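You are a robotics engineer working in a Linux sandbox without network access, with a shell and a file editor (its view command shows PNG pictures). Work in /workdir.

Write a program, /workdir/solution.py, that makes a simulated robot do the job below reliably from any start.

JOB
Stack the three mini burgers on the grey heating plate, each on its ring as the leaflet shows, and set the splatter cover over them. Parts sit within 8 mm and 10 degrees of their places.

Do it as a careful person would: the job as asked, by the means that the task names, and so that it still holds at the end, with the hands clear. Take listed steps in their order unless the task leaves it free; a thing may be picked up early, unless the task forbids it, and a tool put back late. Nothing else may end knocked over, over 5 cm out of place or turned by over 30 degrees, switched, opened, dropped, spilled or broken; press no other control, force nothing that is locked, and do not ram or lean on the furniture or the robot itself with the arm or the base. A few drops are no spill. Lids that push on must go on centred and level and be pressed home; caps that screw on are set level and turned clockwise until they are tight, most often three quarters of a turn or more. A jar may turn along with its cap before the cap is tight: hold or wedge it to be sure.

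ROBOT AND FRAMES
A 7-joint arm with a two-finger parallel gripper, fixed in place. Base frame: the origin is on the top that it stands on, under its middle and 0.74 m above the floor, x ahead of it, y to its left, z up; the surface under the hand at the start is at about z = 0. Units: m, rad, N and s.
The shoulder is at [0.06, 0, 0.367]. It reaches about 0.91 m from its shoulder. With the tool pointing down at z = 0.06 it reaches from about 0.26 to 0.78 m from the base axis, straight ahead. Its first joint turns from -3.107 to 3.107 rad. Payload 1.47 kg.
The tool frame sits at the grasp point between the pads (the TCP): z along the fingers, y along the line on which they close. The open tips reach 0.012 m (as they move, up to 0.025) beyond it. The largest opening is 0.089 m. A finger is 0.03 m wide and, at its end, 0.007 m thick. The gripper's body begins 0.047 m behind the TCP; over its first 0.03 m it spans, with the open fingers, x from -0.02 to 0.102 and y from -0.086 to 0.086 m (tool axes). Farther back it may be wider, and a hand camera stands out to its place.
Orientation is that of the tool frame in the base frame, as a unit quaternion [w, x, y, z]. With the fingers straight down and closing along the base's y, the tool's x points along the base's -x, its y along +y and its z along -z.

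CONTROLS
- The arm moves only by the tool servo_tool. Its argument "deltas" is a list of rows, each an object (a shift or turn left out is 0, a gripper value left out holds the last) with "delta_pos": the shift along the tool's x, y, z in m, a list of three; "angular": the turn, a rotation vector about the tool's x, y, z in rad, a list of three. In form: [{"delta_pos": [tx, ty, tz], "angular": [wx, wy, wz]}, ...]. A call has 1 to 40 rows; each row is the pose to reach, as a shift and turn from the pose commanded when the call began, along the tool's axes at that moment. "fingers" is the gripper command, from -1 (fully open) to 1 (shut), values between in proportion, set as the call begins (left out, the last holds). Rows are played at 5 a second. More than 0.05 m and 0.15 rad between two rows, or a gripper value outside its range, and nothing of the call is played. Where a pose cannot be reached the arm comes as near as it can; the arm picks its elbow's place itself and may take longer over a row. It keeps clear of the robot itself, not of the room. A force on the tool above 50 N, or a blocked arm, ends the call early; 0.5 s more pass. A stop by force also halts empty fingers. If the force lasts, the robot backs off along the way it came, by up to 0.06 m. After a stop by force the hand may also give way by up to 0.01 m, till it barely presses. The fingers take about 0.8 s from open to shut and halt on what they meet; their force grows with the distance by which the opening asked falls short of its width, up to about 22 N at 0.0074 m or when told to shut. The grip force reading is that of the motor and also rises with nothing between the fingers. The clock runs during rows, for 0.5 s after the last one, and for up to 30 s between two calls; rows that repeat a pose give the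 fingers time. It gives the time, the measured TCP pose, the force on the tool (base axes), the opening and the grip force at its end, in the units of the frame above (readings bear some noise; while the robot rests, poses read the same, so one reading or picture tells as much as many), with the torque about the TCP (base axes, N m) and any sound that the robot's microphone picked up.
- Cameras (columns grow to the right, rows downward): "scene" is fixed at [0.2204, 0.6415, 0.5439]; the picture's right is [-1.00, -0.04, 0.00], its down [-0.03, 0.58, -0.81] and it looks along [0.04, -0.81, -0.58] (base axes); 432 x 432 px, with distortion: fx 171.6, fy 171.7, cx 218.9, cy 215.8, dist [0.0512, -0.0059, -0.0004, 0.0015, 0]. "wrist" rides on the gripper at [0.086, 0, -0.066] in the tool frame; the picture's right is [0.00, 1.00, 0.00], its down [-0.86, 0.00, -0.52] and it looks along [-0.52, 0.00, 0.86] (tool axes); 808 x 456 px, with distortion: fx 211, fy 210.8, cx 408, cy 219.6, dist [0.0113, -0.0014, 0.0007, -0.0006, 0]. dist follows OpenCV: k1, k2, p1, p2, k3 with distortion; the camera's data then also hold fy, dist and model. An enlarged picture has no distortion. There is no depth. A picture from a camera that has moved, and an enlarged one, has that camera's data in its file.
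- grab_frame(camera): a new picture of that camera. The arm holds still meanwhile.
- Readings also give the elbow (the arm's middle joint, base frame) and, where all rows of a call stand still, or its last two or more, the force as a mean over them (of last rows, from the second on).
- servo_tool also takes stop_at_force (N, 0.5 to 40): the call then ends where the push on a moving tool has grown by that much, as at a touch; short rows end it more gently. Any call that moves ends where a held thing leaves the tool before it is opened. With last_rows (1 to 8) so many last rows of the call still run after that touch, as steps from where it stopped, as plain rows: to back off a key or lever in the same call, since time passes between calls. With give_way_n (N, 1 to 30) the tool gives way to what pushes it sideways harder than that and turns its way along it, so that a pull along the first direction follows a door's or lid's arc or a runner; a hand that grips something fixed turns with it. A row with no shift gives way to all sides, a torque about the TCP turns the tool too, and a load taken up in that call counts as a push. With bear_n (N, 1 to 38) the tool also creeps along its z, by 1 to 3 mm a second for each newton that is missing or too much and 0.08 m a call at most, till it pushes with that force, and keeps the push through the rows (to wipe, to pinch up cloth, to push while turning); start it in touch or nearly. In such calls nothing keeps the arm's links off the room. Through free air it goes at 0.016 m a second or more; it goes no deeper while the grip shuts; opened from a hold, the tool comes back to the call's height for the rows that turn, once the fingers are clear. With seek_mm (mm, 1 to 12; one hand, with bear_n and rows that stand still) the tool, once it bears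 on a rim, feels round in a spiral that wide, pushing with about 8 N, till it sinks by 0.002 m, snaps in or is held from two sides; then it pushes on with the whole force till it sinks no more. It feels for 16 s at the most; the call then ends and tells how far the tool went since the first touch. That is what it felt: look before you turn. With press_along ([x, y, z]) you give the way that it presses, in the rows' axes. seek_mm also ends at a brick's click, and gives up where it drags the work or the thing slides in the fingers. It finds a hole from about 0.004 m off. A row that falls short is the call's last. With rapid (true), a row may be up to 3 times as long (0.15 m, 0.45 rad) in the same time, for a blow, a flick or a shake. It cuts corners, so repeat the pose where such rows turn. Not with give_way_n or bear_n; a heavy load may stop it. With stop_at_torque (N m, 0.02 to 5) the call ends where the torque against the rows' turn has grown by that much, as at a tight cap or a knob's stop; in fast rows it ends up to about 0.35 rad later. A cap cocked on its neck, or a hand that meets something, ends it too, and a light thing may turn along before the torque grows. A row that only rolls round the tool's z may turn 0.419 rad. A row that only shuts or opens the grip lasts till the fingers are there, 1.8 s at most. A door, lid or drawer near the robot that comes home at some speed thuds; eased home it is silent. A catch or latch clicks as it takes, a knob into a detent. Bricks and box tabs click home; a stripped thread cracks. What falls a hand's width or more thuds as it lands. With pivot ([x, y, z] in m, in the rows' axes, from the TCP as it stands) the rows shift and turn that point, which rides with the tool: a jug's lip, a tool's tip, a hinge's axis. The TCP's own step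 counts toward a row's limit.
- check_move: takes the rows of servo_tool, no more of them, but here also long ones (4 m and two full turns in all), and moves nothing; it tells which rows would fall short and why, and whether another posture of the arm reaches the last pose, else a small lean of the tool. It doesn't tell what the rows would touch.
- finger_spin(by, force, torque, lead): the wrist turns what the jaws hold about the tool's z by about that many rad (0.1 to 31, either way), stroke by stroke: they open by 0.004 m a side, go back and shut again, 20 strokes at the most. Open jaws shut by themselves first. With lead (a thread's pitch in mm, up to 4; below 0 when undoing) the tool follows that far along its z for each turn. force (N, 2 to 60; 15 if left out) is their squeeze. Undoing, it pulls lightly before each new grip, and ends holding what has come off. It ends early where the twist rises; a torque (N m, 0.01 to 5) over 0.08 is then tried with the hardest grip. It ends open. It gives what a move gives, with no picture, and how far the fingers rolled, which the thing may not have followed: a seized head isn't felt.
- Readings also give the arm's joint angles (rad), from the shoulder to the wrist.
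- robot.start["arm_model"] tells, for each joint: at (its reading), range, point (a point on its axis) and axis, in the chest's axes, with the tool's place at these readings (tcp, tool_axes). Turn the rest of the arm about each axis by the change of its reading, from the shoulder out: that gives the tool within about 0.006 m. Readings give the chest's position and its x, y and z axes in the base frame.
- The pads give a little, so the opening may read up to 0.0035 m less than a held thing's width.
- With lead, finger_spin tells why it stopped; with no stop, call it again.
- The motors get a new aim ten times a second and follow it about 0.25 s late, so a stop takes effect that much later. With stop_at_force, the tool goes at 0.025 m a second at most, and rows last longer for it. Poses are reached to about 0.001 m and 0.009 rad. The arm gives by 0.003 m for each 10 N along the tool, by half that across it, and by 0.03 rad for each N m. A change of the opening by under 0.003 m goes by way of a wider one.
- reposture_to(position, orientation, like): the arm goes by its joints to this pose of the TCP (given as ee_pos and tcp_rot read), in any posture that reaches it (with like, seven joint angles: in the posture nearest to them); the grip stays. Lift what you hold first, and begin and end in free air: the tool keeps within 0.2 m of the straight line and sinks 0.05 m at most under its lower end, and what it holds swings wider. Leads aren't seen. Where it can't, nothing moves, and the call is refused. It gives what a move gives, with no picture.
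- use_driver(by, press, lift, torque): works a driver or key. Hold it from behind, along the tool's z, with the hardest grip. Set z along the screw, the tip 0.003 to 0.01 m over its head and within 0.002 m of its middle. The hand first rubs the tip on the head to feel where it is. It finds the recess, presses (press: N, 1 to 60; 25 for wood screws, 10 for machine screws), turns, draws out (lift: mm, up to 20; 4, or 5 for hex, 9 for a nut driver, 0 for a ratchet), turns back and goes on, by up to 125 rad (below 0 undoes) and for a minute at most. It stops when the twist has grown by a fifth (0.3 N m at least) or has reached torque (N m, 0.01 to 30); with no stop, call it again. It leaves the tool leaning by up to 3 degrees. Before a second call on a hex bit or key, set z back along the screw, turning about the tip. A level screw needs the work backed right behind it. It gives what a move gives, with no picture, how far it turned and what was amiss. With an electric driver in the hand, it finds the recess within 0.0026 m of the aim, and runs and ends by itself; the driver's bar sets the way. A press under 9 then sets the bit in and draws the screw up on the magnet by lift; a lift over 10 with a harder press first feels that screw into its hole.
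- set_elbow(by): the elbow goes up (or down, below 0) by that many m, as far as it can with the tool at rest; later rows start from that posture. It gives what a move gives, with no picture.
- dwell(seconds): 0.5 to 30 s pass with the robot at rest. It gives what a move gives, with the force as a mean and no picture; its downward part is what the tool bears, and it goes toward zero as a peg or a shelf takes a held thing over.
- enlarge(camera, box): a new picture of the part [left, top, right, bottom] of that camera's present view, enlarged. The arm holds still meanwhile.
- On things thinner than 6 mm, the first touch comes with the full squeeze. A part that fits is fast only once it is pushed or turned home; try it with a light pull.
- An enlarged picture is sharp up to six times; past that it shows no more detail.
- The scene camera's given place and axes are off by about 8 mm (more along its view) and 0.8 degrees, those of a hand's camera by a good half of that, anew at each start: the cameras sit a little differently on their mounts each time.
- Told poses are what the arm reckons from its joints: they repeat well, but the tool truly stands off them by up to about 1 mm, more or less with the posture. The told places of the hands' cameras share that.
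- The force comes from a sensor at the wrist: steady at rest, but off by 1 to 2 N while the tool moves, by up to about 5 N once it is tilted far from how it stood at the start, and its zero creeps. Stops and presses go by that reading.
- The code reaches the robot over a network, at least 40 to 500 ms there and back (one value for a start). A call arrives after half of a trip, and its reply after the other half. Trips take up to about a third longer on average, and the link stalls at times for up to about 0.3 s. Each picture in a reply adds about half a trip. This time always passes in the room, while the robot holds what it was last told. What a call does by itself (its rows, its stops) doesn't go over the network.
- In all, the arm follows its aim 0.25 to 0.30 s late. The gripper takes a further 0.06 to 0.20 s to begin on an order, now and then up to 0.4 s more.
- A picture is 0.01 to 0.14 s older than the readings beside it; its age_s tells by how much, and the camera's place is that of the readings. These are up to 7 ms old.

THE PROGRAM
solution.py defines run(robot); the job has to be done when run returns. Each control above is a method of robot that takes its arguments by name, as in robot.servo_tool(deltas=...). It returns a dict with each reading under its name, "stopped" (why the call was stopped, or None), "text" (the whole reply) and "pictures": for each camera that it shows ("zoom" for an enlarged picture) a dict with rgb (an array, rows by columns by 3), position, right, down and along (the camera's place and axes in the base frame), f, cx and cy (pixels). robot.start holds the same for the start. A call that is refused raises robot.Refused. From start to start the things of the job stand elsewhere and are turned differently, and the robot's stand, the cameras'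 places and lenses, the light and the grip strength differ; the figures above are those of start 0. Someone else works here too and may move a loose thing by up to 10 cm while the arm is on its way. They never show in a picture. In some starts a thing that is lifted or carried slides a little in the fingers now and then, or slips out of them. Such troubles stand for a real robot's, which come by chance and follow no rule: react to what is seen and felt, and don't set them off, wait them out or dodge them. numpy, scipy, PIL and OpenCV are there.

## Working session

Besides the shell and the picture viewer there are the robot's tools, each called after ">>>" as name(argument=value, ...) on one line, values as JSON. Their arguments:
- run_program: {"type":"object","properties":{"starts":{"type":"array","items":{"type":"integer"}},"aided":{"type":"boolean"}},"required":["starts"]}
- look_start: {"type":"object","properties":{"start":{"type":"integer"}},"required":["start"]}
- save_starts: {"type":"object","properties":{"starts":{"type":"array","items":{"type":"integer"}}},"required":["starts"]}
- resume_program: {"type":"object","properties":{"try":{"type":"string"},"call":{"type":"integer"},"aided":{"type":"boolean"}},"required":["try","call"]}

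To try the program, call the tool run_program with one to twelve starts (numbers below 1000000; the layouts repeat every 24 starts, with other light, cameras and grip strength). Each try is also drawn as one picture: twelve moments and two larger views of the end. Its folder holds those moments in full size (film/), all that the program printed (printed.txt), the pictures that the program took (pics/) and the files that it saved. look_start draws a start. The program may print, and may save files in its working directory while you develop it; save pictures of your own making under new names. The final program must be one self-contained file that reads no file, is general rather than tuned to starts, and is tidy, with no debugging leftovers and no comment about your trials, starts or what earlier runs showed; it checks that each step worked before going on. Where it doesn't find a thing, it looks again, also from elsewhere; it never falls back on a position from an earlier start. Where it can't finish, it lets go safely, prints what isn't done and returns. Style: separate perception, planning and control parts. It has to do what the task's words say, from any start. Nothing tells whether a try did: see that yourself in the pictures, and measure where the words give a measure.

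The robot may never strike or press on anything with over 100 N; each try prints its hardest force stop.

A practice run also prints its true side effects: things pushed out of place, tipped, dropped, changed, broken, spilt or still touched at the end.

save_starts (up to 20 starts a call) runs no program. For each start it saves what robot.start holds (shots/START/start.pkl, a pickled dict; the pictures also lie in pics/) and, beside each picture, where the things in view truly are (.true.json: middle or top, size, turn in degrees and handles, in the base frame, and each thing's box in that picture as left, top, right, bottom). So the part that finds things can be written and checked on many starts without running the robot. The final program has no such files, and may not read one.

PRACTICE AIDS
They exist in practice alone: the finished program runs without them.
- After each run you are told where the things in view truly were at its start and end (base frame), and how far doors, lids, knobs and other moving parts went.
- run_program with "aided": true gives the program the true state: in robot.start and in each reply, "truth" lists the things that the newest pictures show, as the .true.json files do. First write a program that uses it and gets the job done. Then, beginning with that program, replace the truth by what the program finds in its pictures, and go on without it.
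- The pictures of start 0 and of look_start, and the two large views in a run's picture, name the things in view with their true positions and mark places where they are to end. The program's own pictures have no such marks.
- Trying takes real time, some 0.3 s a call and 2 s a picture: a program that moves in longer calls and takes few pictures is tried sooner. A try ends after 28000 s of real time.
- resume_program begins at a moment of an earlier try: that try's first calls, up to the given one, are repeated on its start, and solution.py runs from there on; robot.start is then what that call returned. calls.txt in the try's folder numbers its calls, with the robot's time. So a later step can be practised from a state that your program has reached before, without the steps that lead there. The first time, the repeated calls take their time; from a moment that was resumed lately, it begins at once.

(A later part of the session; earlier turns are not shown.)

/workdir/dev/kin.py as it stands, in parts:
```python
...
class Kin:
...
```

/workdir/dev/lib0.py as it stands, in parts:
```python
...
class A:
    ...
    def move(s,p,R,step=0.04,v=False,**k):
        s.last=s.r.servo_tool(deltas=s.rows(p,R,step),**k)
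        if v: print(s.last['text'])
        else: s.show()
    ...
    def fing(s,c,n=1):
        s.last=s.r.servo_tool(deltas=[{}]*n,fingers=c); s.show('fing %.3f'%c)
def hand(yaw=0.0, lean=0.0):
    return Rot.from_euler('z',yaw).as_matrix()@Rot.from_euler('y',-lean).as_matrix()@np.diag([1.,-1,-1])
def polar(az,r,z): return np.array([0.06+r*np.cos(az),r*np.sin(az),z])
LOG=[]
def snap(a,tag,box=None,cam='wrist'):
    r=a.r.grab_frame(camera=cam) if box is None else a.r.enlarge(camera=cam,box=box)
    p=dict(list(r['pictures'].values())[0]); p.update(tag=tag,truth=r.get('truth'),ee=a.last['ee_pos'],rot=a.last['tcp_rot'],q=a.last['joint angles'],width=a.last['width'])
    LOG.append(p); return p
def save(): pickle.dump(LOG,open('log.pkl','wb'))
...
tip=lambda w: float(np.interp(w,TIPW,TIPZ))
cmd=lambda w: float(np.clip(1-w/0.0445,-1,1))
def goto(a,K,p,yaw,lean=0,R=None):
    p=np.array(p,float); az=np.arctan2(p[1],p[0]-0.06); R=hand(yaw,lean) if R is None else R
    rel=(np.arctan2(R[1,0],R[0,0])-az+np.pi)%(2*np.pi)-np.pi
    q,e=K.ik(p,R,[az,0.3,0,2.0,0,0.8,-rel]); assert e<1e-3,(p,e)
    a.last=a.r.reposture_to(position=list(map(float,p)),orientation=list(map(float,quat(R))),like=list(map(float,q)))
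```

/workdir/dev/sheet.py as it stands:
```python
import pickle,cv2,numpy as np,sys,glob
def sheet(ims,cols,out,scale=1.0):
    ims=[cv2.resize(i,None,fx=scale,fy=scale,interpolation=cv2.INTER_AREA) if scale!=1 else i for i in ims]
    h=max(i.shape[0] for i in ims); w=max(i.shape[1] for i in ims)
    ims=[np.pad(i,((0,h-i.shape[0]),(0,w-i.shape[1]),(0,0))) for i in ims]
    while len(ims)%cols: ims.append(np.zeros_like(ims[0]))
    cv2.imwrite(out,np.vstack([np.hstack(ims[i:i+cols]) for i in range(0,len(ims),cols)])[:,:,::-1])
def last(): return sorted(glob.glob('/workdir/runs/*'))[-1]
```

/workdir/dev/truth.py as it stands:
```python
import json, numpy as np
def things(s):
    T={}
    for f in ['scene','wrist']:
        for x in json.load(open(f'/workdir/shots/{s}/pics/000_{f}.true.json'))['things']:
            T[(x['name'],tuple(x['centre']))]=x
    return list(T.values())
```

>>> run_program(starts=[0], aided=true)

```text
start 0: the program ran to its end; ended at 142 s after 124 calls; force stops 0; side effects: none; picture: runs/008_start0/film.png
truly, at the start (base frame, m): heating plate middle [0.273, -0.2, 0.007], turned -90.0 degrees; mini bun base middle [0.201, 0.058, 0.018], turned -53.0 degrees; mini patty middle [0.234, -0.513, 0.016], turned -97.0 degrees; cheddar square middle [0.414, -0.608, 0.02], turned -90.0 degrees; tomato slice middle [0.435, -0.699, 0.005], turned -73.0 degrees; mini bun top middle [0.406, 0.161, 0.017], turned 80.0 degrees; mini bun base middle [0.524, 0.268, 0.008], turned 62.0 degrees; mini patty middle [0.558, -0.449, 0.006], turned 68.0 degrees; cheddar square middle [0.414, -0.52, 0.02], turned -90.0 degrees; mini patty middle [0.276, -0.401, 0.016], turned -161.0 degrees; mini bun top middle [0.433,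 0.026, 0.012], turned 93.0 degrees; mini bun base middle [0.185, 0.306, 0.015], turned 153.0 degrees; chicken fillet middle [0.178, -0.3, 0.008], turned -145.0 degrees; onion ring middle [0.32, -0.683, 0.006], turned -179.0 degrees; cheddar square middle [0.414, -0.432, 0.02], turned -90.0 degrees; mini bun top middle [0.292, 0.02, 0.02], turned 167.0 degrees
truly, at the end (base frame, m): heating plate middle [0.269, -0.205, 0.007], turned -90.0 degrees; mini bun base middle [0.201, 0.058, 0.018], turned -53.0 degrees; mini patty middle [0.234, -0.512, 0.016], turned -96.0 degrees; cheddar square middle [0.414, -0.608, 0.02], turned -90.0 degrees; tomato slice middle [0.435, -0.699, 0.005], turned -73.0 degrees; mini bun top middle [0.406, 0.161, 0.017], turned 80.0 degrees; mini bun base middle [0.524, 0.268, 0.008], turned 63.0 degrees; mini patty middle [0.558, -0.449, 0.006], turned 68.0 degrees; cheddar square middle [0.413, -0.519, 0.02], turned -90.0 degrees; mini patty middle [0.276, -0.401, 0.016], turned -161.0 degrees; mini bun top middle [0.432, 0.025, 0.012], turned 93.0 degrees; mini bun base middle [0.185, 0.306, 0.015], turned 153.0 degrees; chicken fillet middle [0.181, -0.299, 0.008], turned -146.0 degrees; cheddar square middle [0.414, -0.432, 0.02], turned -90.0 degrees; mini bun top middle [0.292, 0.02, 0.02], turned 167.0 degrees; splatter cover middle [0.439, -0.21, 0.051], turned -76.0 degrees
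 0.2, -0.2] w 0.0533 g 11.5 None None
held 112.7 [0.2336, -0.5131, 0.0732] [0.0, 0.825, -0.565, 0.0] F [0.2, 0.2, -0.2] w 0.0533 g 11.7 None None
[('mini patty', [0.233, -0.512, 0.055], 0, -96.0)]
 114.2 [0.2336, -0.513, 0.0383] [0.003, 0.828, -0.561, 0.002] F [0.4, 0.3, 0.2] w 0.0533 g 11.7 None None
 115.3 [0.2348, -0.513, 0.0345] [0.0, 0.825, -0.565, -0.001] F [0.3, -0.2, 0.0] w 0.0533 g 11.6 None None
fing -0.573 116.5 [0.2348, -0.5129, 0.0345] [0.0, 0.825, -0.565, -0.001] F [0.2, -0.1, 0.5] w 0.0703 g 0.1 None None
 117.7 [0.2335, -0.5121, 0.1498] [0.0, 0.826, -0.564, -0.001] F [0.1, -0.2, 0.0] w 0.0703 g 0.1 None None
 120.3 [0.4146, -0.4319, 0.0901] [-0.002, 0.709, -0.705, -0.001] F [0.2, 0.1, 0.6] w 0.064 g 0.0 None None
 121.4 [0.4129, -0.4317, 0.0592] [-0.001, -0.706, 0.708, -0.003] F [0.2, 0.0, 0.6] w 0.064 g 0.0 None None
 123.0 [0.4144, -0.4326, 0.0389] [-0.002, 0.71, -0.705, -0.002] F [-0.1, 0.0, 0.6] w 0.064 g 0.1 None None
ask 0.046 fing -0.034 124.8 [0.4143, -0.4326, 0.0391] [-0.002, 0.71, -0.705, -0.002] F [0.1, -0.2, 0.5] w 0.0485 g 5.7 None None
 126.3 [0.4131, -0.4311, 0.0785] [-0.001, -0.706, 0.708, -0.001] F [0.3, 0.1, 0.0] w 0.0485 g 5.6 None None
held 127.8 [0.4135, -0.4312, 0.0785] [-0.001, -0.706, 0.708, -0.001] F [0.2, 0.1, -0.1] w 0.0485 g 5.1 None None
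[('cheddar square', [0.413, -0.431, 0.059], 1, -90.0)]
 129.3 [0.4143, -0.4318, 0.0445] [-0.001, -0.706, 0.708, -0.001] F [0.3, -0.1, 0.2] w 0.0485 g 5.7 None None
 130.5 [0.4143, -0.4323, 0.0402] [-0.002, 0.71, -0.705, -0.002] F [0.2, -0.1, 0.2] w 0.0485 g 5.6 None None
fing -0.438 131.6 [0.4143, -0.4323, 0.0402] [-0.002, 0.71, -0.705, -0.002] F [0.0, 0.0, 0.2] w 0.0636 g 0.0 None None
 132.8 [0.4137, -0.4316, 0.1499] [0.001, 0.707, -0.707, 0.001] F [0.4, -0.2, 0.0] w 0.0636 g 0.0 None None
{'name': 'heating plate', 'centre': [0.269, -0.205, 0.007], 'size': [0.3, 0.124, 0.013], 'yaw': -90.0, 'tilt': 0, 'foot_top_z': [0.0, 0.013]}
{'name': 'splatter cover', 'centre': [0.439, -0.21, 0.051], 'size': [0.272, 0.094, 0.102], 'yaw': -76.0, 'tilt': 0, 'foot_top_z': [0.0, 0.102]}
{'name': 'bun board', 'centre': [0.286, 0.165, 0.005], 'size': [0.27, 0.19, 0.01], 'yaw': -92.0, 'tilt': 0, 'foot_top_z': [0.0, 0.01]}
{'name': 'fillings board', 'centre': [0.328, -0.52, 0.009], 'size': [0.27, 0.26, 0.018], 'yaw': -90.0, 'tilt': 0, 'foot_top_z': [0.0, 0.018]}
{'name': 'leaflet', 'centre': [0.643, -0.142, 0.133], 'size': [0.42, 0.193, 0.265], 'yaw': -94.0, 'tilt': 0, 'foot_top_z': [0.0, 0.265]}
```

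```bash
cd /workdir; cat $(ls -d runs/*|tail -1)/printed.txt | grep -E "^(ask|held|\[|\{|wall|Trace|  File|[A-Z])" | sed -E 's/\[[-0-9., ]*\] F/F/' | cut -c1-220
```

```text
wall 19.8438081741333
ask 0.0545 fing -0.225 21.0 [0.5246, 0.268, 0.0236] F [0.1, -0.1, 0.4] w 0.054 g 0.3 None None
held 23.9 [0.5239, 0.2679, 0.0632] F [0.0, -0.2, -0.2] w 0.054 g 0.1 None None
[('mini bun base', [0.524, 0.268, 0.048], 0, 62.0)]
ask 0.0545 fing -0.225 35.8 [0.4333, 0.0262, 0.0233] F [0.2, 0.1, 0.2] w 0.0544 g 0.3 None None
held 39.0 [0.4332, 0.0261, 0.0637] F [0.2, -0.1, -0.2] w 0.0544 g 0.5 None None
[('mini bun top', [0.433, 0.026, 0.053], 0, 93.0)]
ask 0.053 fing -0.191 54.4 [0.1802, -0.3028, 0.0312] F [0.5, 3.0, 18.3] w 0.0599 g 12.8 None None
held 57.4 [0.1773, -0.2982, 0.0459] F [0.2, 0.0, 0.1] w 0.0529 g 0.1 None None
[('chicken fillet', [0.178, -0.296, 0.008], 0, -146.0)]
ask 0.054 fing -0.213 71.9 [0.2337, -0.5134, 0.0348] F [0.1, 0.0, 0.5] w 0.0548 g 2.0 None None
held 74.9 [0.2348, -0.5125, 0.0729] F [0.0, 0.2, -0.1] w 0.0548 g 2.7 None None
[('mini patty', [0.235, -0.513, 0.054], 0, -97.0)]
ask 0.0485 fing -0.090 87.0 [0.4148, -0.5208, 0.0395] F [0.1, 0.1, 0.2] w 0.0492 g 2.2 stopped in row 1: the held thing left the tool; the commanded pose is now the measured one None
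held 90.0 [0.4137, -0.5203, 0.0788] F [0.2, -0.1, -0.1] w 0.0492 g 1.8 None None
[('cheddar square', [0.414, -0.52, 0.059], 0, -89.0)]
ask 0.057 fing -0.281 101.4 [0.234, -0.5136, 0.0338] F [0.1, 0.2, 0.2] w 0.0573 g 0.0 None None
ask 0.056 fing -0.258 103.0 [0.234, -0.5136, 0.0337] F [-0.2, 0.0, 0.1] w 0.0562 g 0.0 None None
ask 0.055 fing -0.236 104.3 [0.234, -0.5136, 0.0337] F [0.1, 0.0, 0.4] w 0.0555 g 0.3 None None
ask 0.054 fing -0.213 105.9 [0.234, -0.5136, 0.0338] F [0.1, 0.2, 0.8] w 0.0548 g 2.4 None None
ask 0.053 fing -0.191 106.9 [0.234, -0.5136, 0.0339] F [0.1, 0.1, 0.5] w 0.0548 g 3.3 None None
ask 0.052 fing -0.169 107.9 [0.234, -0.5136, 0.034] F [0.2, 0.3, 0.7] w 0.0544 g 5.3 None None
ask 0.05 fing -0.124 109.0 [0.234, -0.5136, 0.0342] F [0.3, 0.3, 0.8] w 0.0536 g 9.4 None None
ask 0.048 fing -0.079 109.8 [0.234, -0.5136, 0.0343] F [0.2, 0.3, 0.8] w 0.0533 g 11.9 None None
held 112.7 [0.2336, -0.5131, 0.0732] F [0.2, 0.2, -0.2] w 0.0533 g 11.7 None None
[('mini patty', [0.233, -0.512, 0.055], 0, -96.0)]
ask 0.046 fing -0.034 124.8 [0.4143, -0.4326, 0.0391] F [0.1, -0.2, 0.5] w 0.0485 g 5.7 None None
held 127.8 [0.4135, -0.4312, 0.0785] F [0.2, 0.1, -0.1] w 0.0485 g 5.1 None None
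[('cheddar square', [0.413, -0.431, 0.059], 1, -90.0)]
{'name': 'heating plate', 'centre': [0.269, -0.205, 0.007], 'size': [0.3, 0.124, 0.013], 'yaw': -90.0, 'tilt': 0, 'foot_top_z': [0.0, 0.013]}
{'name': 'splatter cover', 'centre': [0.439, -0.21, 0.051], 'size': [0.272, 0.094, 0.102], 'yaw': -76.0, 'tilt': 0, 'foot_top_z': [0.0, 0.102]}
{'name': 'bun board', 'centre': [0.286, 0.165, 0.005], 'size': [0.27, 0.19, 0.01], 'yaw': -92.0, 'tilt': 0, 'foot_top_z': [0.0, 0.01]}
{'name': 'fillings board', 'centre': [0.328, -0.52, 0.009], 'size': [0.27, 0.26, 0.018], 'yaw': -90.0, 'tilt': 0, 'foot_top_z': [0.0, 0.018]}
{'name': 'leaflet', 'centre': [0.643, -0.142, 0.133], 'size': [0.42, 0.193, 0.265], 'yaw': -94.0, 'tilt': 0, 'foot_top_z': [0.0, 0.265]}
```

```bash
cd /workdir
python3 -c "
import sys; sys.path.insert(0,'dev')
from sheet import *
L=pickle.load(open(last()+'/log.pkl','rb'))
print([(i,p['tag']) for i,p in enumerate(L)])
sheet([L[i]['rgb'][130:400,254:564] for i in (6,7,10,16,19)],5,'dev/a.png')
sheet([L[i]['rgb'] for i in (26,27,28,29)],2,'dev/b.png')
"
```

```text
[(0, 'survey'), (1, 'survey'), (2, 'survey'), (3, 'survey'), (4, 'survey'), (5, 'hover'), (6, 'around'), (7, 'held'), (8, 'hover'), (9, 'around'), (10, 'held'), (11, 'hover'), (12, 'around'), (13, 'held'), (14, 'hover'), (15, 'around'), (16, 'held'), (17, 'hover'), (18, 'around'), (19, 'held'), (20, 'hover'), (21, 'around'), (22, 'held'), (23, 'hover'), (24, 'around'), (25, 'held'), (26, 'ped'), (27, 'ped'), (28, 'ped'), (29, 'leaf')]
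```

View /workdir/dev/a.png

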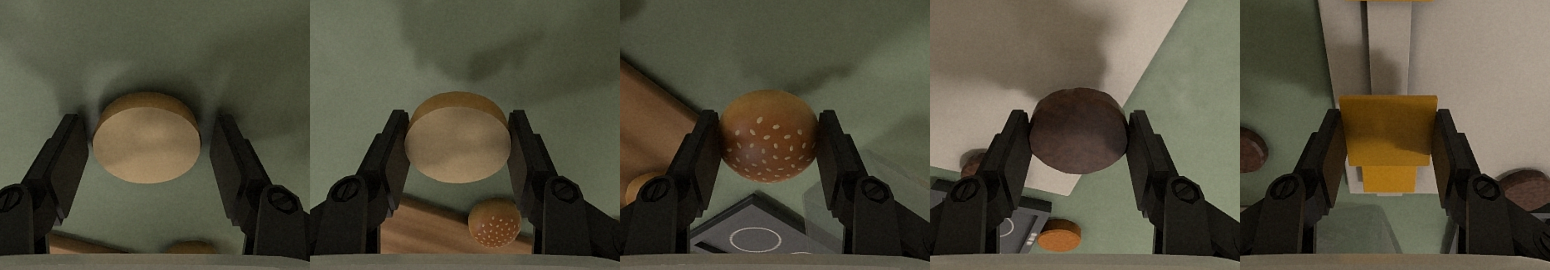

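View /workdir/dev/b.png

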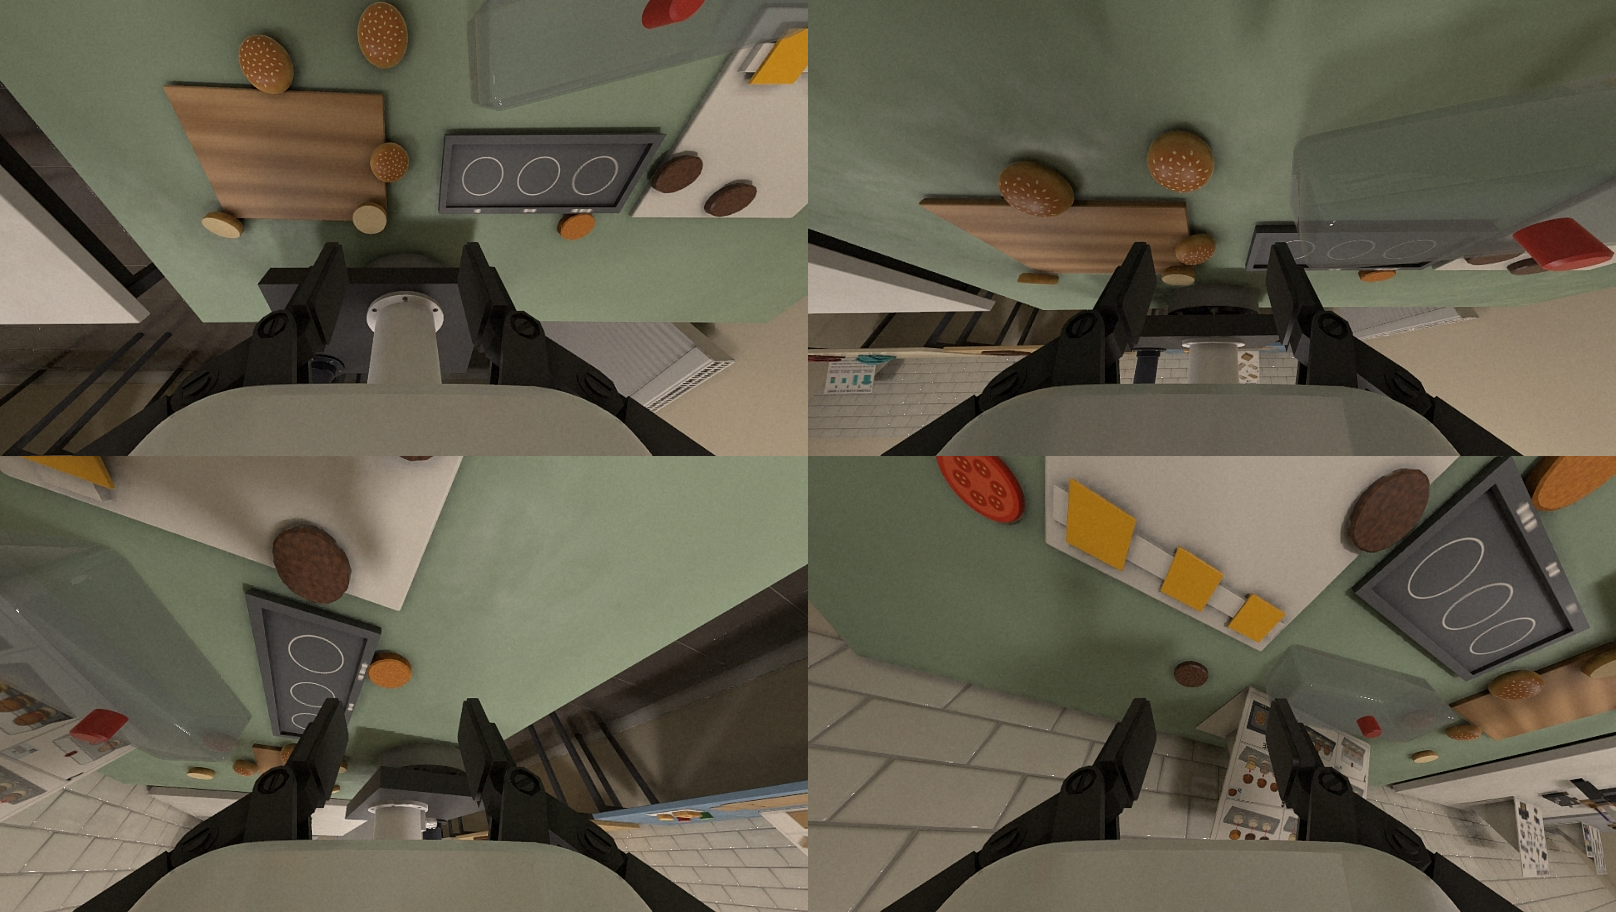

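```bash
cd /workdir; mkdir -p src; cat > src/a_head.py <<'E'
"""Stacks three mini burgers on the heating plate and sets the splatter cover over them.

The file has five parts: the job's data, perception, planning, control and the
job's steps. Poses are 4 x 4 matrices in the base frame. A thing's own frame
has its origin in the middle of its underside and z up. Units: m, rad, N.
"""
from dataclasses import dataclass

import cv2
import numpy as np
from scipy.optimize import least_squares
from scipy.spatial.transform import Rotation


# =============================================================================
# Geometry
# =============================================================================

def make_pose(position=(0, 0, 0), turn=(0, 0, 0)):
    """The pose with this position and rotation vector."""
    pose = np.eye(4)
    pose[:3, :3] = cv2.Rodrigues(np.array(turn, float))[0]
    pose[:3, 3] = position
    return pose


def level_pose(x, y, z, yaw=0.0):
    return make_pose((x, y, z), (0, 0, yaw))


def shifted(pose, shift):
    """The pose moved by a shift along the base's axes."""
    return make_pose(shift) @ pose


def inverse(pose):
    result = np.eye(4)
    result[:3, :3] = pose[:3, :3].T
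    result[:3, 3] = -pose[:3, :3].T @ pose[:3, 3]
    return result


def transform(pose, points):
    return np.asarray(points, float) @ pose[:3, :3].T + pose[:3, 3]


def turn_of(rotation):
    return Rotation.from_matrix(rotation[:3, :3]).as_rotvec()


def yaw_of(pose):
    return float(np.arctan2(pose[1, 0], pose[0, 0]))


def tilt_of(pose):
    return float(np.arccos(np.clip(pose[2, 2], -1, 1)))


def wrap(angle, period=2 * np.pi):
    return (angle + period / 2) % period - period / 2


def ground_distance(first, second):
    """The horizontal distance between two poses."""
    return float(np.linalg.norm(first[:2, 3] - second[:2, 3]))


def circle(radius, z=0.0, count=48):
    angles = np.arange(count) * 2 * np.pi / count
    return np.c_[radius * np.cos(angles), radius * np.sin(angles), np.full(count, z)]


def lathe(*profile):
    """Points on the solid of revolution with this (radius, z) profile."""
    return np.vstack([circle(radius, z) for radius, z in profile])


def rectangle(length, width, z, step=0.01):
    """Points along the sides of a level rectangle."""
    xs = np.linspace(-length / 2, length / 2, int(length / step) + 2)
    ys = np.linspace(-width / 2, width / 2, int(width / step) + 2)
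    return np.array([(x, y, z) for x in xs for y in ys[[0, -1]]]
                    + [(x, y, z) for x in xs[[0, -1]] for y in ys[1:-1]])


def block(length, width, height):
    return np.vstack([rectangle(length, width, 0.0), rectangle(length, width, height)])


def lattice(xs, ys, zs):
    return np.stack(np.meshgrid(xs, ys, zs, indexing="ij"), -1).reshape(-1, 3)
E
cat > dev/geo.py <<'E'
import sys,pickle; sys.path[:0]=['/workdir/dev','/workdir/src']
from a_head import *
from sheet import *
np.set_printoptions(precision=4,suppress=True,linewidth=160)
class V:
    def __init__(s,p):
        s.p=p; s.told=np.eye(4); s.told[:3,:3]=Rotation.from_matrix(np.c_[p['right'],p['down'],p['along']]).as_matrix(); s.told[:3,3]=p['position']
        s.K=np.array([[p['f'],0,p['cx']],[0,p.get('fy',p['f']),p['cy']],[0,0,1]])
        s.rgb=cv2.undistort(p['rgb'],s.K,np.array(p['dist'])) if 'dist' in p else p['rgb']
        s.g=cv2.GaussianBlur(s.rgb.astype(np.float32).mean(2),(0,0),0.6)
    def proj(s,P,m,c=(0,0)):
        d=transform(inverse(s.told@make_pose(m[:3],m[3:])),P)@s.K.T
        return d[:,:2]/d[:,2:]+np.array(c)
    def ray(s,uv,m,z):
        C=s.told@make_pose(m[:3],m[3:]); d=C[:3,:3]@np.linalg.solve(s.K,[uv[0],uv[1],1]); return C[:3,3]+d*(z-C[2,3])/d[2]
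    def ortho(s,m,T,L,W,res=0.00025):
        X,Y=np.meshgrid(np.arange(-L/2,L/2,res),np.arange(W/2,-W/2,-res)); uv=s.proj(transform(T,np.c_[X.ravel(),Y.ravel(),0*X.ravel()]),m).astype(np.float32).reshape(X.shape+(2,))
        return cv2.remap(s.rgb,uv,None,cv2.INTER_LINEAR)
if __name__=='__main__':
  L=pickle.load(open('runs/006_start0/log.pkl','rb'))
  Vs=[V(L[i]) for i in (0,1,3,10,12,13,14,16,17,18,19,20)]
  x=np.r_[np.zeros(6),0.273,-0.2,-np.pi/2,0.031,0.084,0.006]
  C=circle(1,0,48)
  def pts(x,k): return transform(level_pose(x[6],x[7],x[11],x[8]),C*x[9]+[k*x[10],0,0])
  for it,rng in enumerate((0.009,0.006,0.003,0.002,0.002)):
    M=[]
    for vi,v in enumerate(Vs):
      for k in (-1,0,1):
        P=pts(x,k); uv=v.proj(P,x[:6]); x2=x.copy(); x2[9]+=rng; d=v.proj(pts(x2,k),x[:6])-uv
        t=np.linspace(-1,1,41); S=(uv[:,None]+t[None,:,None]*d[:,None]).astype(np.float32)
        pr=cv2.remap(v.g,S,None,cv2.INTER_LINEAR); b=np.maximum(pr[:,0],pr[:,-1]); w=np.clip(pr-(b+0.5*(pr.max(1)-b))[:,None],0,None)
        ok=(pr.max(1)>1.25*b)&(pr.min(1)>45); tt=(w*t).sum(1)/(w.sum(1)+1e-9)
        tg=np.roll(uv,1,0)-np.roll(uv,-1,0); n=np.c_[tg[:,1],-tg[:,0]]; n/=np.linalg.norm(n,axis=1)[:,None]
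        M.append((v,k,ok,uv+tt[:,None]*d,n))
    def res(x): return np.concatenate([((v.proj(pts(x,k),x[:6],(0,0))-m)*n).sum(1)[ok]/(v.K[0,0]/211) for v,k,ok,m,n in M])
    r=least_squares(res,x,loss='soft_l1',f_scale=0.3,x_scale=0.001); x=r.x; print(x,len(r.fun),np.median(np.abs(r.fun)))
  np.save('dev/mount0.npy',x[:6])
  for v in Vs:
    e=np.concatenate([((vv.proj(pts(x,k),x[:6])-m)*n).sum(1)[ok] for vv,k,ok,m,n in M if vv is v]); print(len(e),np.median(np.abs(e)).round(2),end='; ')
  a=Vs[-1].ortho(x[:6],level_pose(x[6],x[7],0.013,x[8]),0.32,0.14); 
  sheet([a],1,'dev/a.png')
E
python3 dev/geo.py
```

```text
[ 0.0027  0.0032  0.0013 -0.0082  0.0023 -0.0019  0.2734 -0.202  -1.575   0.0294  0.0859  0.0041] 995 0.3643315063826119
[ 0.0026  0.0014  0.0026 -0.0113  0.0017 -0.0018  0.273  -0.2017 -1.5734  0.0303  0.0862  0.0017] 1600 0.19340763432303915
[ 0.0026  0.0017  0.0021 -0.011   0.0017 -0.0022  0.2728 -0.2017 -1.5731  0.0303  0.0862  0.002 ] 1339 0.16729243629200993
[ 0.0027  0.0018  0.0019 -0.0113  0.002  -0.0035  0.2726 -0.2019 -1.5718  0.0304  0.0863  0.0021] 969 0.12280934594809048
[ 0.0028  0.002   0.0018 -0.0113  0.0019 -0.0039  0.2726 -0.2019 -1.5714  0.0304  0.0863  0.0023] 963 0.11814158763791584
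1 0.04; 0 nan; 0 nan; 69 0.14; 24 0.11; 144 0.22; 79 0.16; 111 0.21; 106 0.4; 141 0.05; 144 0.12; 144 0.23; 
numpy/_core/fromnumeric.py:3860: RuntimeWarning: Mean of empty slice.
  return _methods._mean(a, axis=axis, dtype=dtype,
numpy/_core/_methods.py:144: RuntimeWarning: invalid value encountered in scalar divide
  ret = ret.dtype.type(ret / rcount)
```

View /workdir/dev/a.png

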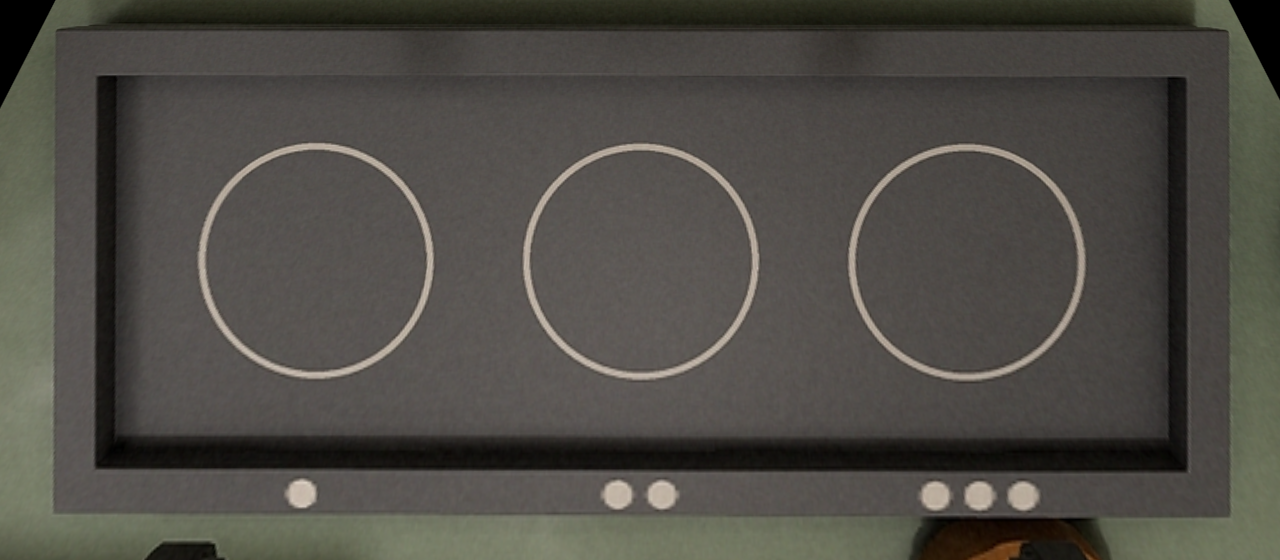

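```bash
cd /workdir; cat > dev/geo2.py <<'E'
from geo import *
L=pickle.load(open('runs/006_start0/log.pkl','rb')); L8=pickle.load(open('runs/008_start0/log.pkl','rb'))
Vs=[V(L[i]) for i in (3,10,12,13,14,16,17,18,19,20)]
x=np.r_[np.load('dev/mount0.npy'),0.2726,-0.2019,-np.pi/2,0.0304,0.0863,0.0023,0,0]
C=circle(1,0,48)
def pts(x,k): return transform(level_pose(x[6],x[7],x[11],x[8]),C*x[9]+[k*x[10],0,0])
for it,rng in enumerate((0.004,0.004,0.004,0.004)):
    M=[]
    for vi,v in enumerate(Vs):
      for k in (-1,0,1):
        P=pts(x,k); uv=v.proj(P,x[:6],x[12:]); x2=x.copy(); x2[9]+=rng; d=v.proj(pts(x2,k),x[:6],x[12:])-uv
        t=np.linspace(-1,1,41); S=(uv[:,None]+t[None,:,None]*d[:,None]).astype(np.float32)
        pr=cv2.remap(v.g,S,None,cv2.INTER_LINEAR); b=np.maximum(pr[:,0],pr[:,-1]); w=np.clip(pr-(b+0.5*(pr.max(1)-b))[:,None],0,None)
        ok=(pr.max(1)>1.25*b)&(pr.min(1)>45); tt=(w*t).sum(1)/(w.sum(1)+1e-9)
        tg=np.roll(uv,1,0)-np.roll(uv,-1,0); n=np.c_[tg[:,1],-tg[:,0]]; n/=np.linalg.norm(n,axis=1)[:,None]
        M.append((v,k,ok,uv+tt[:,None]*d,n))
    def res(x): return np.concatenate([((v.proj(pts(x,k),x[:6],x[12:])-m)*n).sum(1)[ok]/(v.K[0,0]/211) for v,k,ok,m,n in M]+[[(x[11]-0.006)*(1e4 if it>1 else 0)]])
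    r=least_squares(res,x,loss='soft_l1' if it<2 else 'linear',f_scale=0.3,x_scale=[0.001]*12+[1,1]); x=r.x; print(x,len(r.fun),np.median(np.abs(r.fun)))
np.save('dev/mount0.npy',x[:6]); m=x[:6]
for v in Vs:
    e=np.concatenate([((vv.proj(pts(x,k),x[:6],x[12:])-mm)*n).sum(1)[ok] for vv,k,ok,mm,n in M if vv is v]); print(len(e),np.median(np.abs(e)).round(2),end='; ')
print()
a=Vs[-1].ortho(m,level_pose(x[6],x[7],0.013,x[8]),0.32,0.14).astype(float).mean(2)
for nm,pr,n in (('x',a[100:120].mean(0),640),('y',a[:,470:490].mean(1),280)):
    g=np.abs(np.diff(pr)); print(nm,[(round((i+0.5-n)*0.25,1),round(g[i])) for i in range(1,len(g)-1) if g[i]>2.5 and g[i]>=g[i-1] and g[i]>g[i+1]])
n,lab,st,ce=cv2.connectedComponentsWithStats((a[470:525]>140).astype(np.uint8)); print((ce[1:]-[640,280-470])*0.25,st[1:,2]*0.25)
v=V(L8[26]); print('slab top',v.ray((259,284),m,0.1))
for z in (0.05,0.06,0.07): print('slab bottom',z,v.ray((271,268),m,z))
print('foot',v.ray((403,253),m,0.0))
v=V(L[16]); print('slab corner',v.ray((686,266),m,0.1),[v.ray((660,252),m,z) for z in (0.05,0.06,0.07)], v.ray((584,295),m,0))
ims=[V(L[11]).ortho(m,level_pose(0.439,-0.21,0.08,np.radians(-76)),0.32,0.13),V(L8[17]).ortho(m,level_pose(0.414,-0.52,0.018,-np.pi/2),0.32,0.13)]
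sheet(ims,1,'dev/a.png')
E
cd dev; cd ..; PYTHONPATH=dev python3 dev/geo2.py
```

```text
Traceback (most recent call last):
  File "/workdir/dev/geo2.py", line 1, in <module>
    from geo import *
  File "/workdir/dev/geo.py", line 2, in <module>
    from a_head import *
  File "/workdir/src/a_head.py", line 9, in <module>
    import cv2
ModuleNotFoundError: No module named 'cv2'
```

View /workdir/dev/a.png

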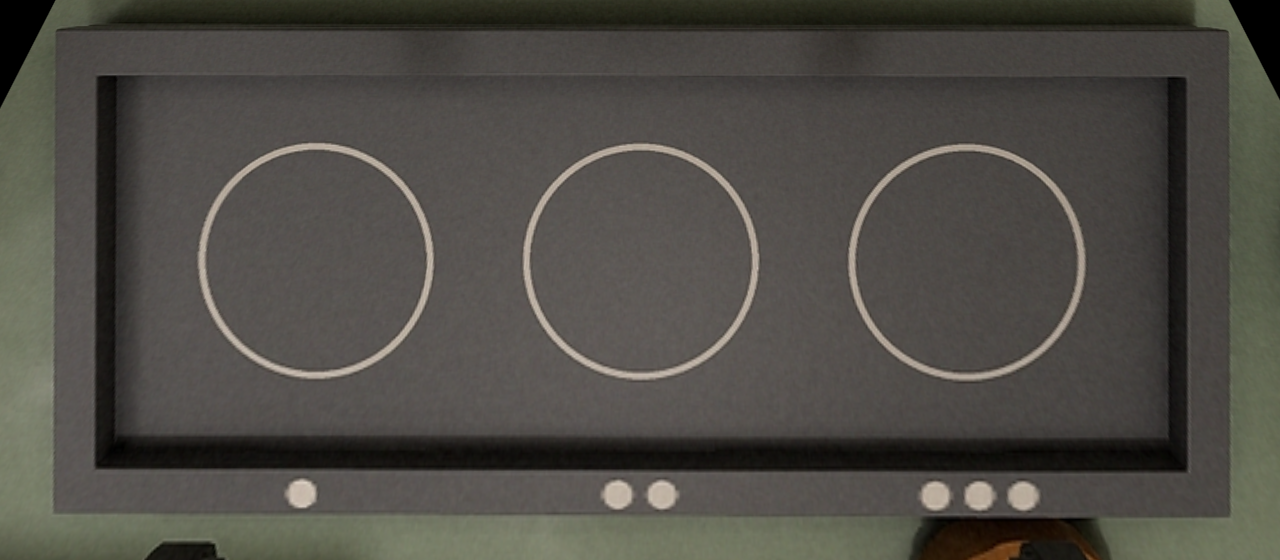

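```bash
cd /workdir; python3 dev/geo2.py
```

```text
[ 0.0027  0.0016  0.0022 -0.008  -0.0008 -0.0013  0.2729 -0.2015 -1.5747  0.0304  0.0864  0.0016 -0.3682 -0.6968] 1346 0.15650425422828204
[ 0.0027  0.0015  0.0023 -0.008  -0.001  -0.0009  0.2729 -0.2015 -1.5751  0.0304  0.0864  0.0015 -0.3832 -0.742 ] 1381 0.1675510845958404
[ 0.0023  0.004  -0.0005 -0.0056  0.0014  0.0003  0.2731 -0.2016 -1.5758  0.0302  0.086   0.0059 -0.2771 -0.7565] 1380 0.22734241323170146
[ 0.0023  0.004  -0.0005 -0.0056  0.0014  0.0003  0.2731 -0.2016 -1.5758  0.0302  0.086   0.0059 -0.2744 -0.7471] 1378 0.22089904996490067
129 0.25; 144 0.34; 142 0.36; 144 1.14; 144 0.16; 135 0.13; 107 0.3; 144 0.22; 144 0.21; 144 0.2; 
x [(-148.6, 7), (-138.1, 15), (-133.1, 11), (133.9, 12), (138.6, 16), (149.6, 11)]
y [(-69.4, 3), (-63.6, 10), (-62.9, 7), (-61.9, 18), (-61.1, 3), (-51.1, 7), (-50.6, 7), (40.4, 8), (42.1, 3), (48.4, 5), (49.1, 23), (59.6, 3), (60.6, 10)]
[[-85.8577  55.1039]
 [ -5.9189  55.3999]
 [  5.2481  55.4494]
 [ 74.5699  55.7649]
 [ 85.6496  55.798 ]
 [ 96.7822  55.8384]] [7.25 7.25 7.5  7.   7.   7.5 ]
slab top [0.1363 0.22   0.1   ]
slab bottom 0.05 [0.1201 0.235  0.05  ]
slab bottom 0.06 [0.1298 0.2262 0.06  ]
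slab bottom 0.07 [0.1396 0.2174 0.07  ]
foot [0.1103 0.0066 0.    ]
slab corner [ 0.2402 -0.1873  0.1   ] [array([ 0.1887, -0.1577,  0.05  ]), array([ 0.2043, -0.1662,  0.06  ]), array([ 0.2199, -0.1747,  0.07  ])] [ 0.1718 -0.031   0.    ]
```

View /workdir/dev/a.png

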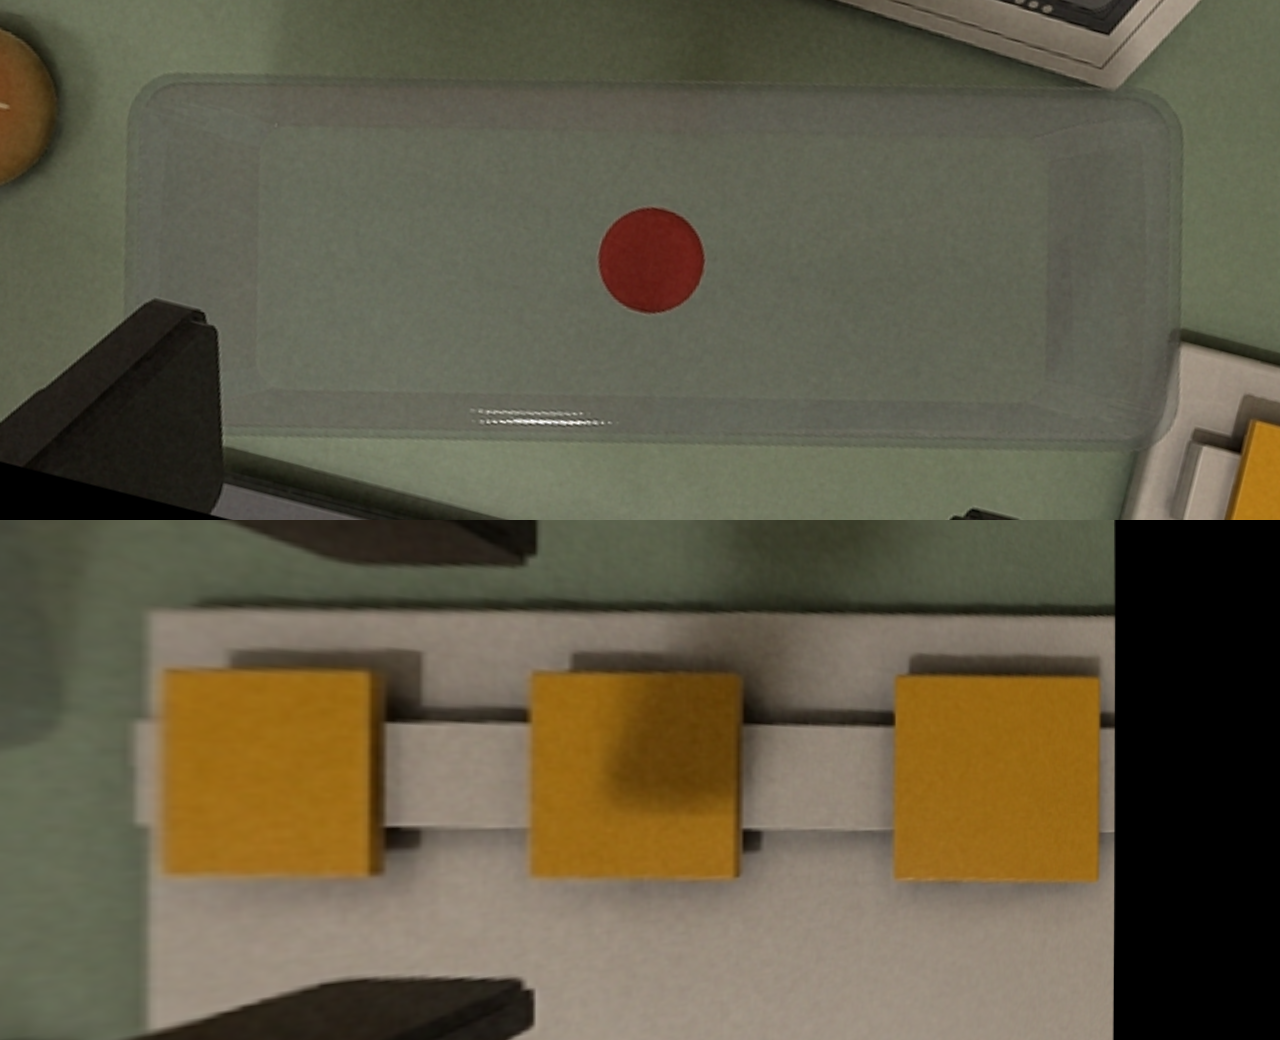

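```bash
cd /workdir
cat dev/lib0.py dev/kin.py > solution.py; cat >> solution.py <<'E'
def run(robot):
    a=A(robot); K=Kin(robot.start)
    az0=np.arctan2(a.last['ee_pos'][1],a.last['ee_pos'][0]-0.06)
    goto(a,K,polar(az0,0.33,0.33),az0,0.2)
    azs=[-1.4,-0.7,0,0.7,1.4]
    if az0>0: azs=azs[::-1]
    for az in azs:
        goto(a,K,polar(az,0.42,0.39),az,0.45); snap(a,'survey')
    T={}
    for p in LOG:
        for t in p['truth']: T[(t['name'],tuple(t['centre']))]=t
    pl=[t for t in T.values() if 'plate' in t['name']][0]; c=np.array(pl['centre']); az=np.arctan2(c[1],c[0]-0.06)
    goto(a,K,polar((az+azs[-1])/2,0.33,0.3),(az+azs[-1])/2,0)
    c=polar(az,max(0.25,np.hypot(c[0]-0.06,c[1])),0)
    for rel,z,lean in [(0,0.22,0.3),(1.7,0.16,0),(0,0.14,0),(-1.7,0.16,0)]:
        goto(a,K,[c[0],c[1],z],az+rel,lean); snap(a,'calib')
    rng=np.random.default_rng(int(abs(a.r.start['wrist_force'][0]+a.r.start['pictures']['wrist']['rgb'].sum())))
    for nm in ['mini bun top','mini bun base',['onion ring','tomato slice','chicken fillet'][rng.integers(3)],['mini patty','cheddar square'][rng.integers(2)]]:
        C=[t for t in T.values() if t['name']==nm and 0.23<np.hypot(t['centre'][0]-0.06,t['centre'][1])<0.66 and t['centre'][0]<0.46]
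        if not C: continue
        t=max(C,key=lambda t:t['tilt']+t['centre'][2]*100); c=t['centre']; az1=np.arctan2(c[1],c[0]-0.06)
        goto(a,K,polar((az+az1)/2,0.3,0.25),(az+az1)/2); az=az1
        goto(a,K,[c[0],c[1],0.135],az+1.3); snap(a,'near '+nm)
        goto(a,K,[c[0],c[1],0.135],az-0.3); snap(a,'nearz '+nm,[273,115,543,267])
    if abs(robot.start['ee_pos'][0]-0.313)<0.002:
      for p,zb,yaw,ws in [([0.524,0.268],0.002,0.5,[0.054,0.053,0.052,0.051,0.050]),([0.433,0.026],0.002,0.8,[0.054,0.053,0.052,0.051,0.05,0.049,0.048,0.046])]:
        goto(a,K,[0.35,0,0.2],0)
        goto(a,K,p+[0.15],yaw); a.move(p+[0.09],hand(yaw),fingers=cmd(0.07)); z=zb+tip(0.056)
        a.move(p+[z+0.02],hand(yaw)); a.move(p+[z],hand(yaw),step=0.005)
        for w in ws: print('ask',w,end=' '); a.fing(cmd(w))
        a.fing(cmd(0.07)); a.move(p+[0.15],hand(yaw))
    save()
E
```

```text
(no output)
```

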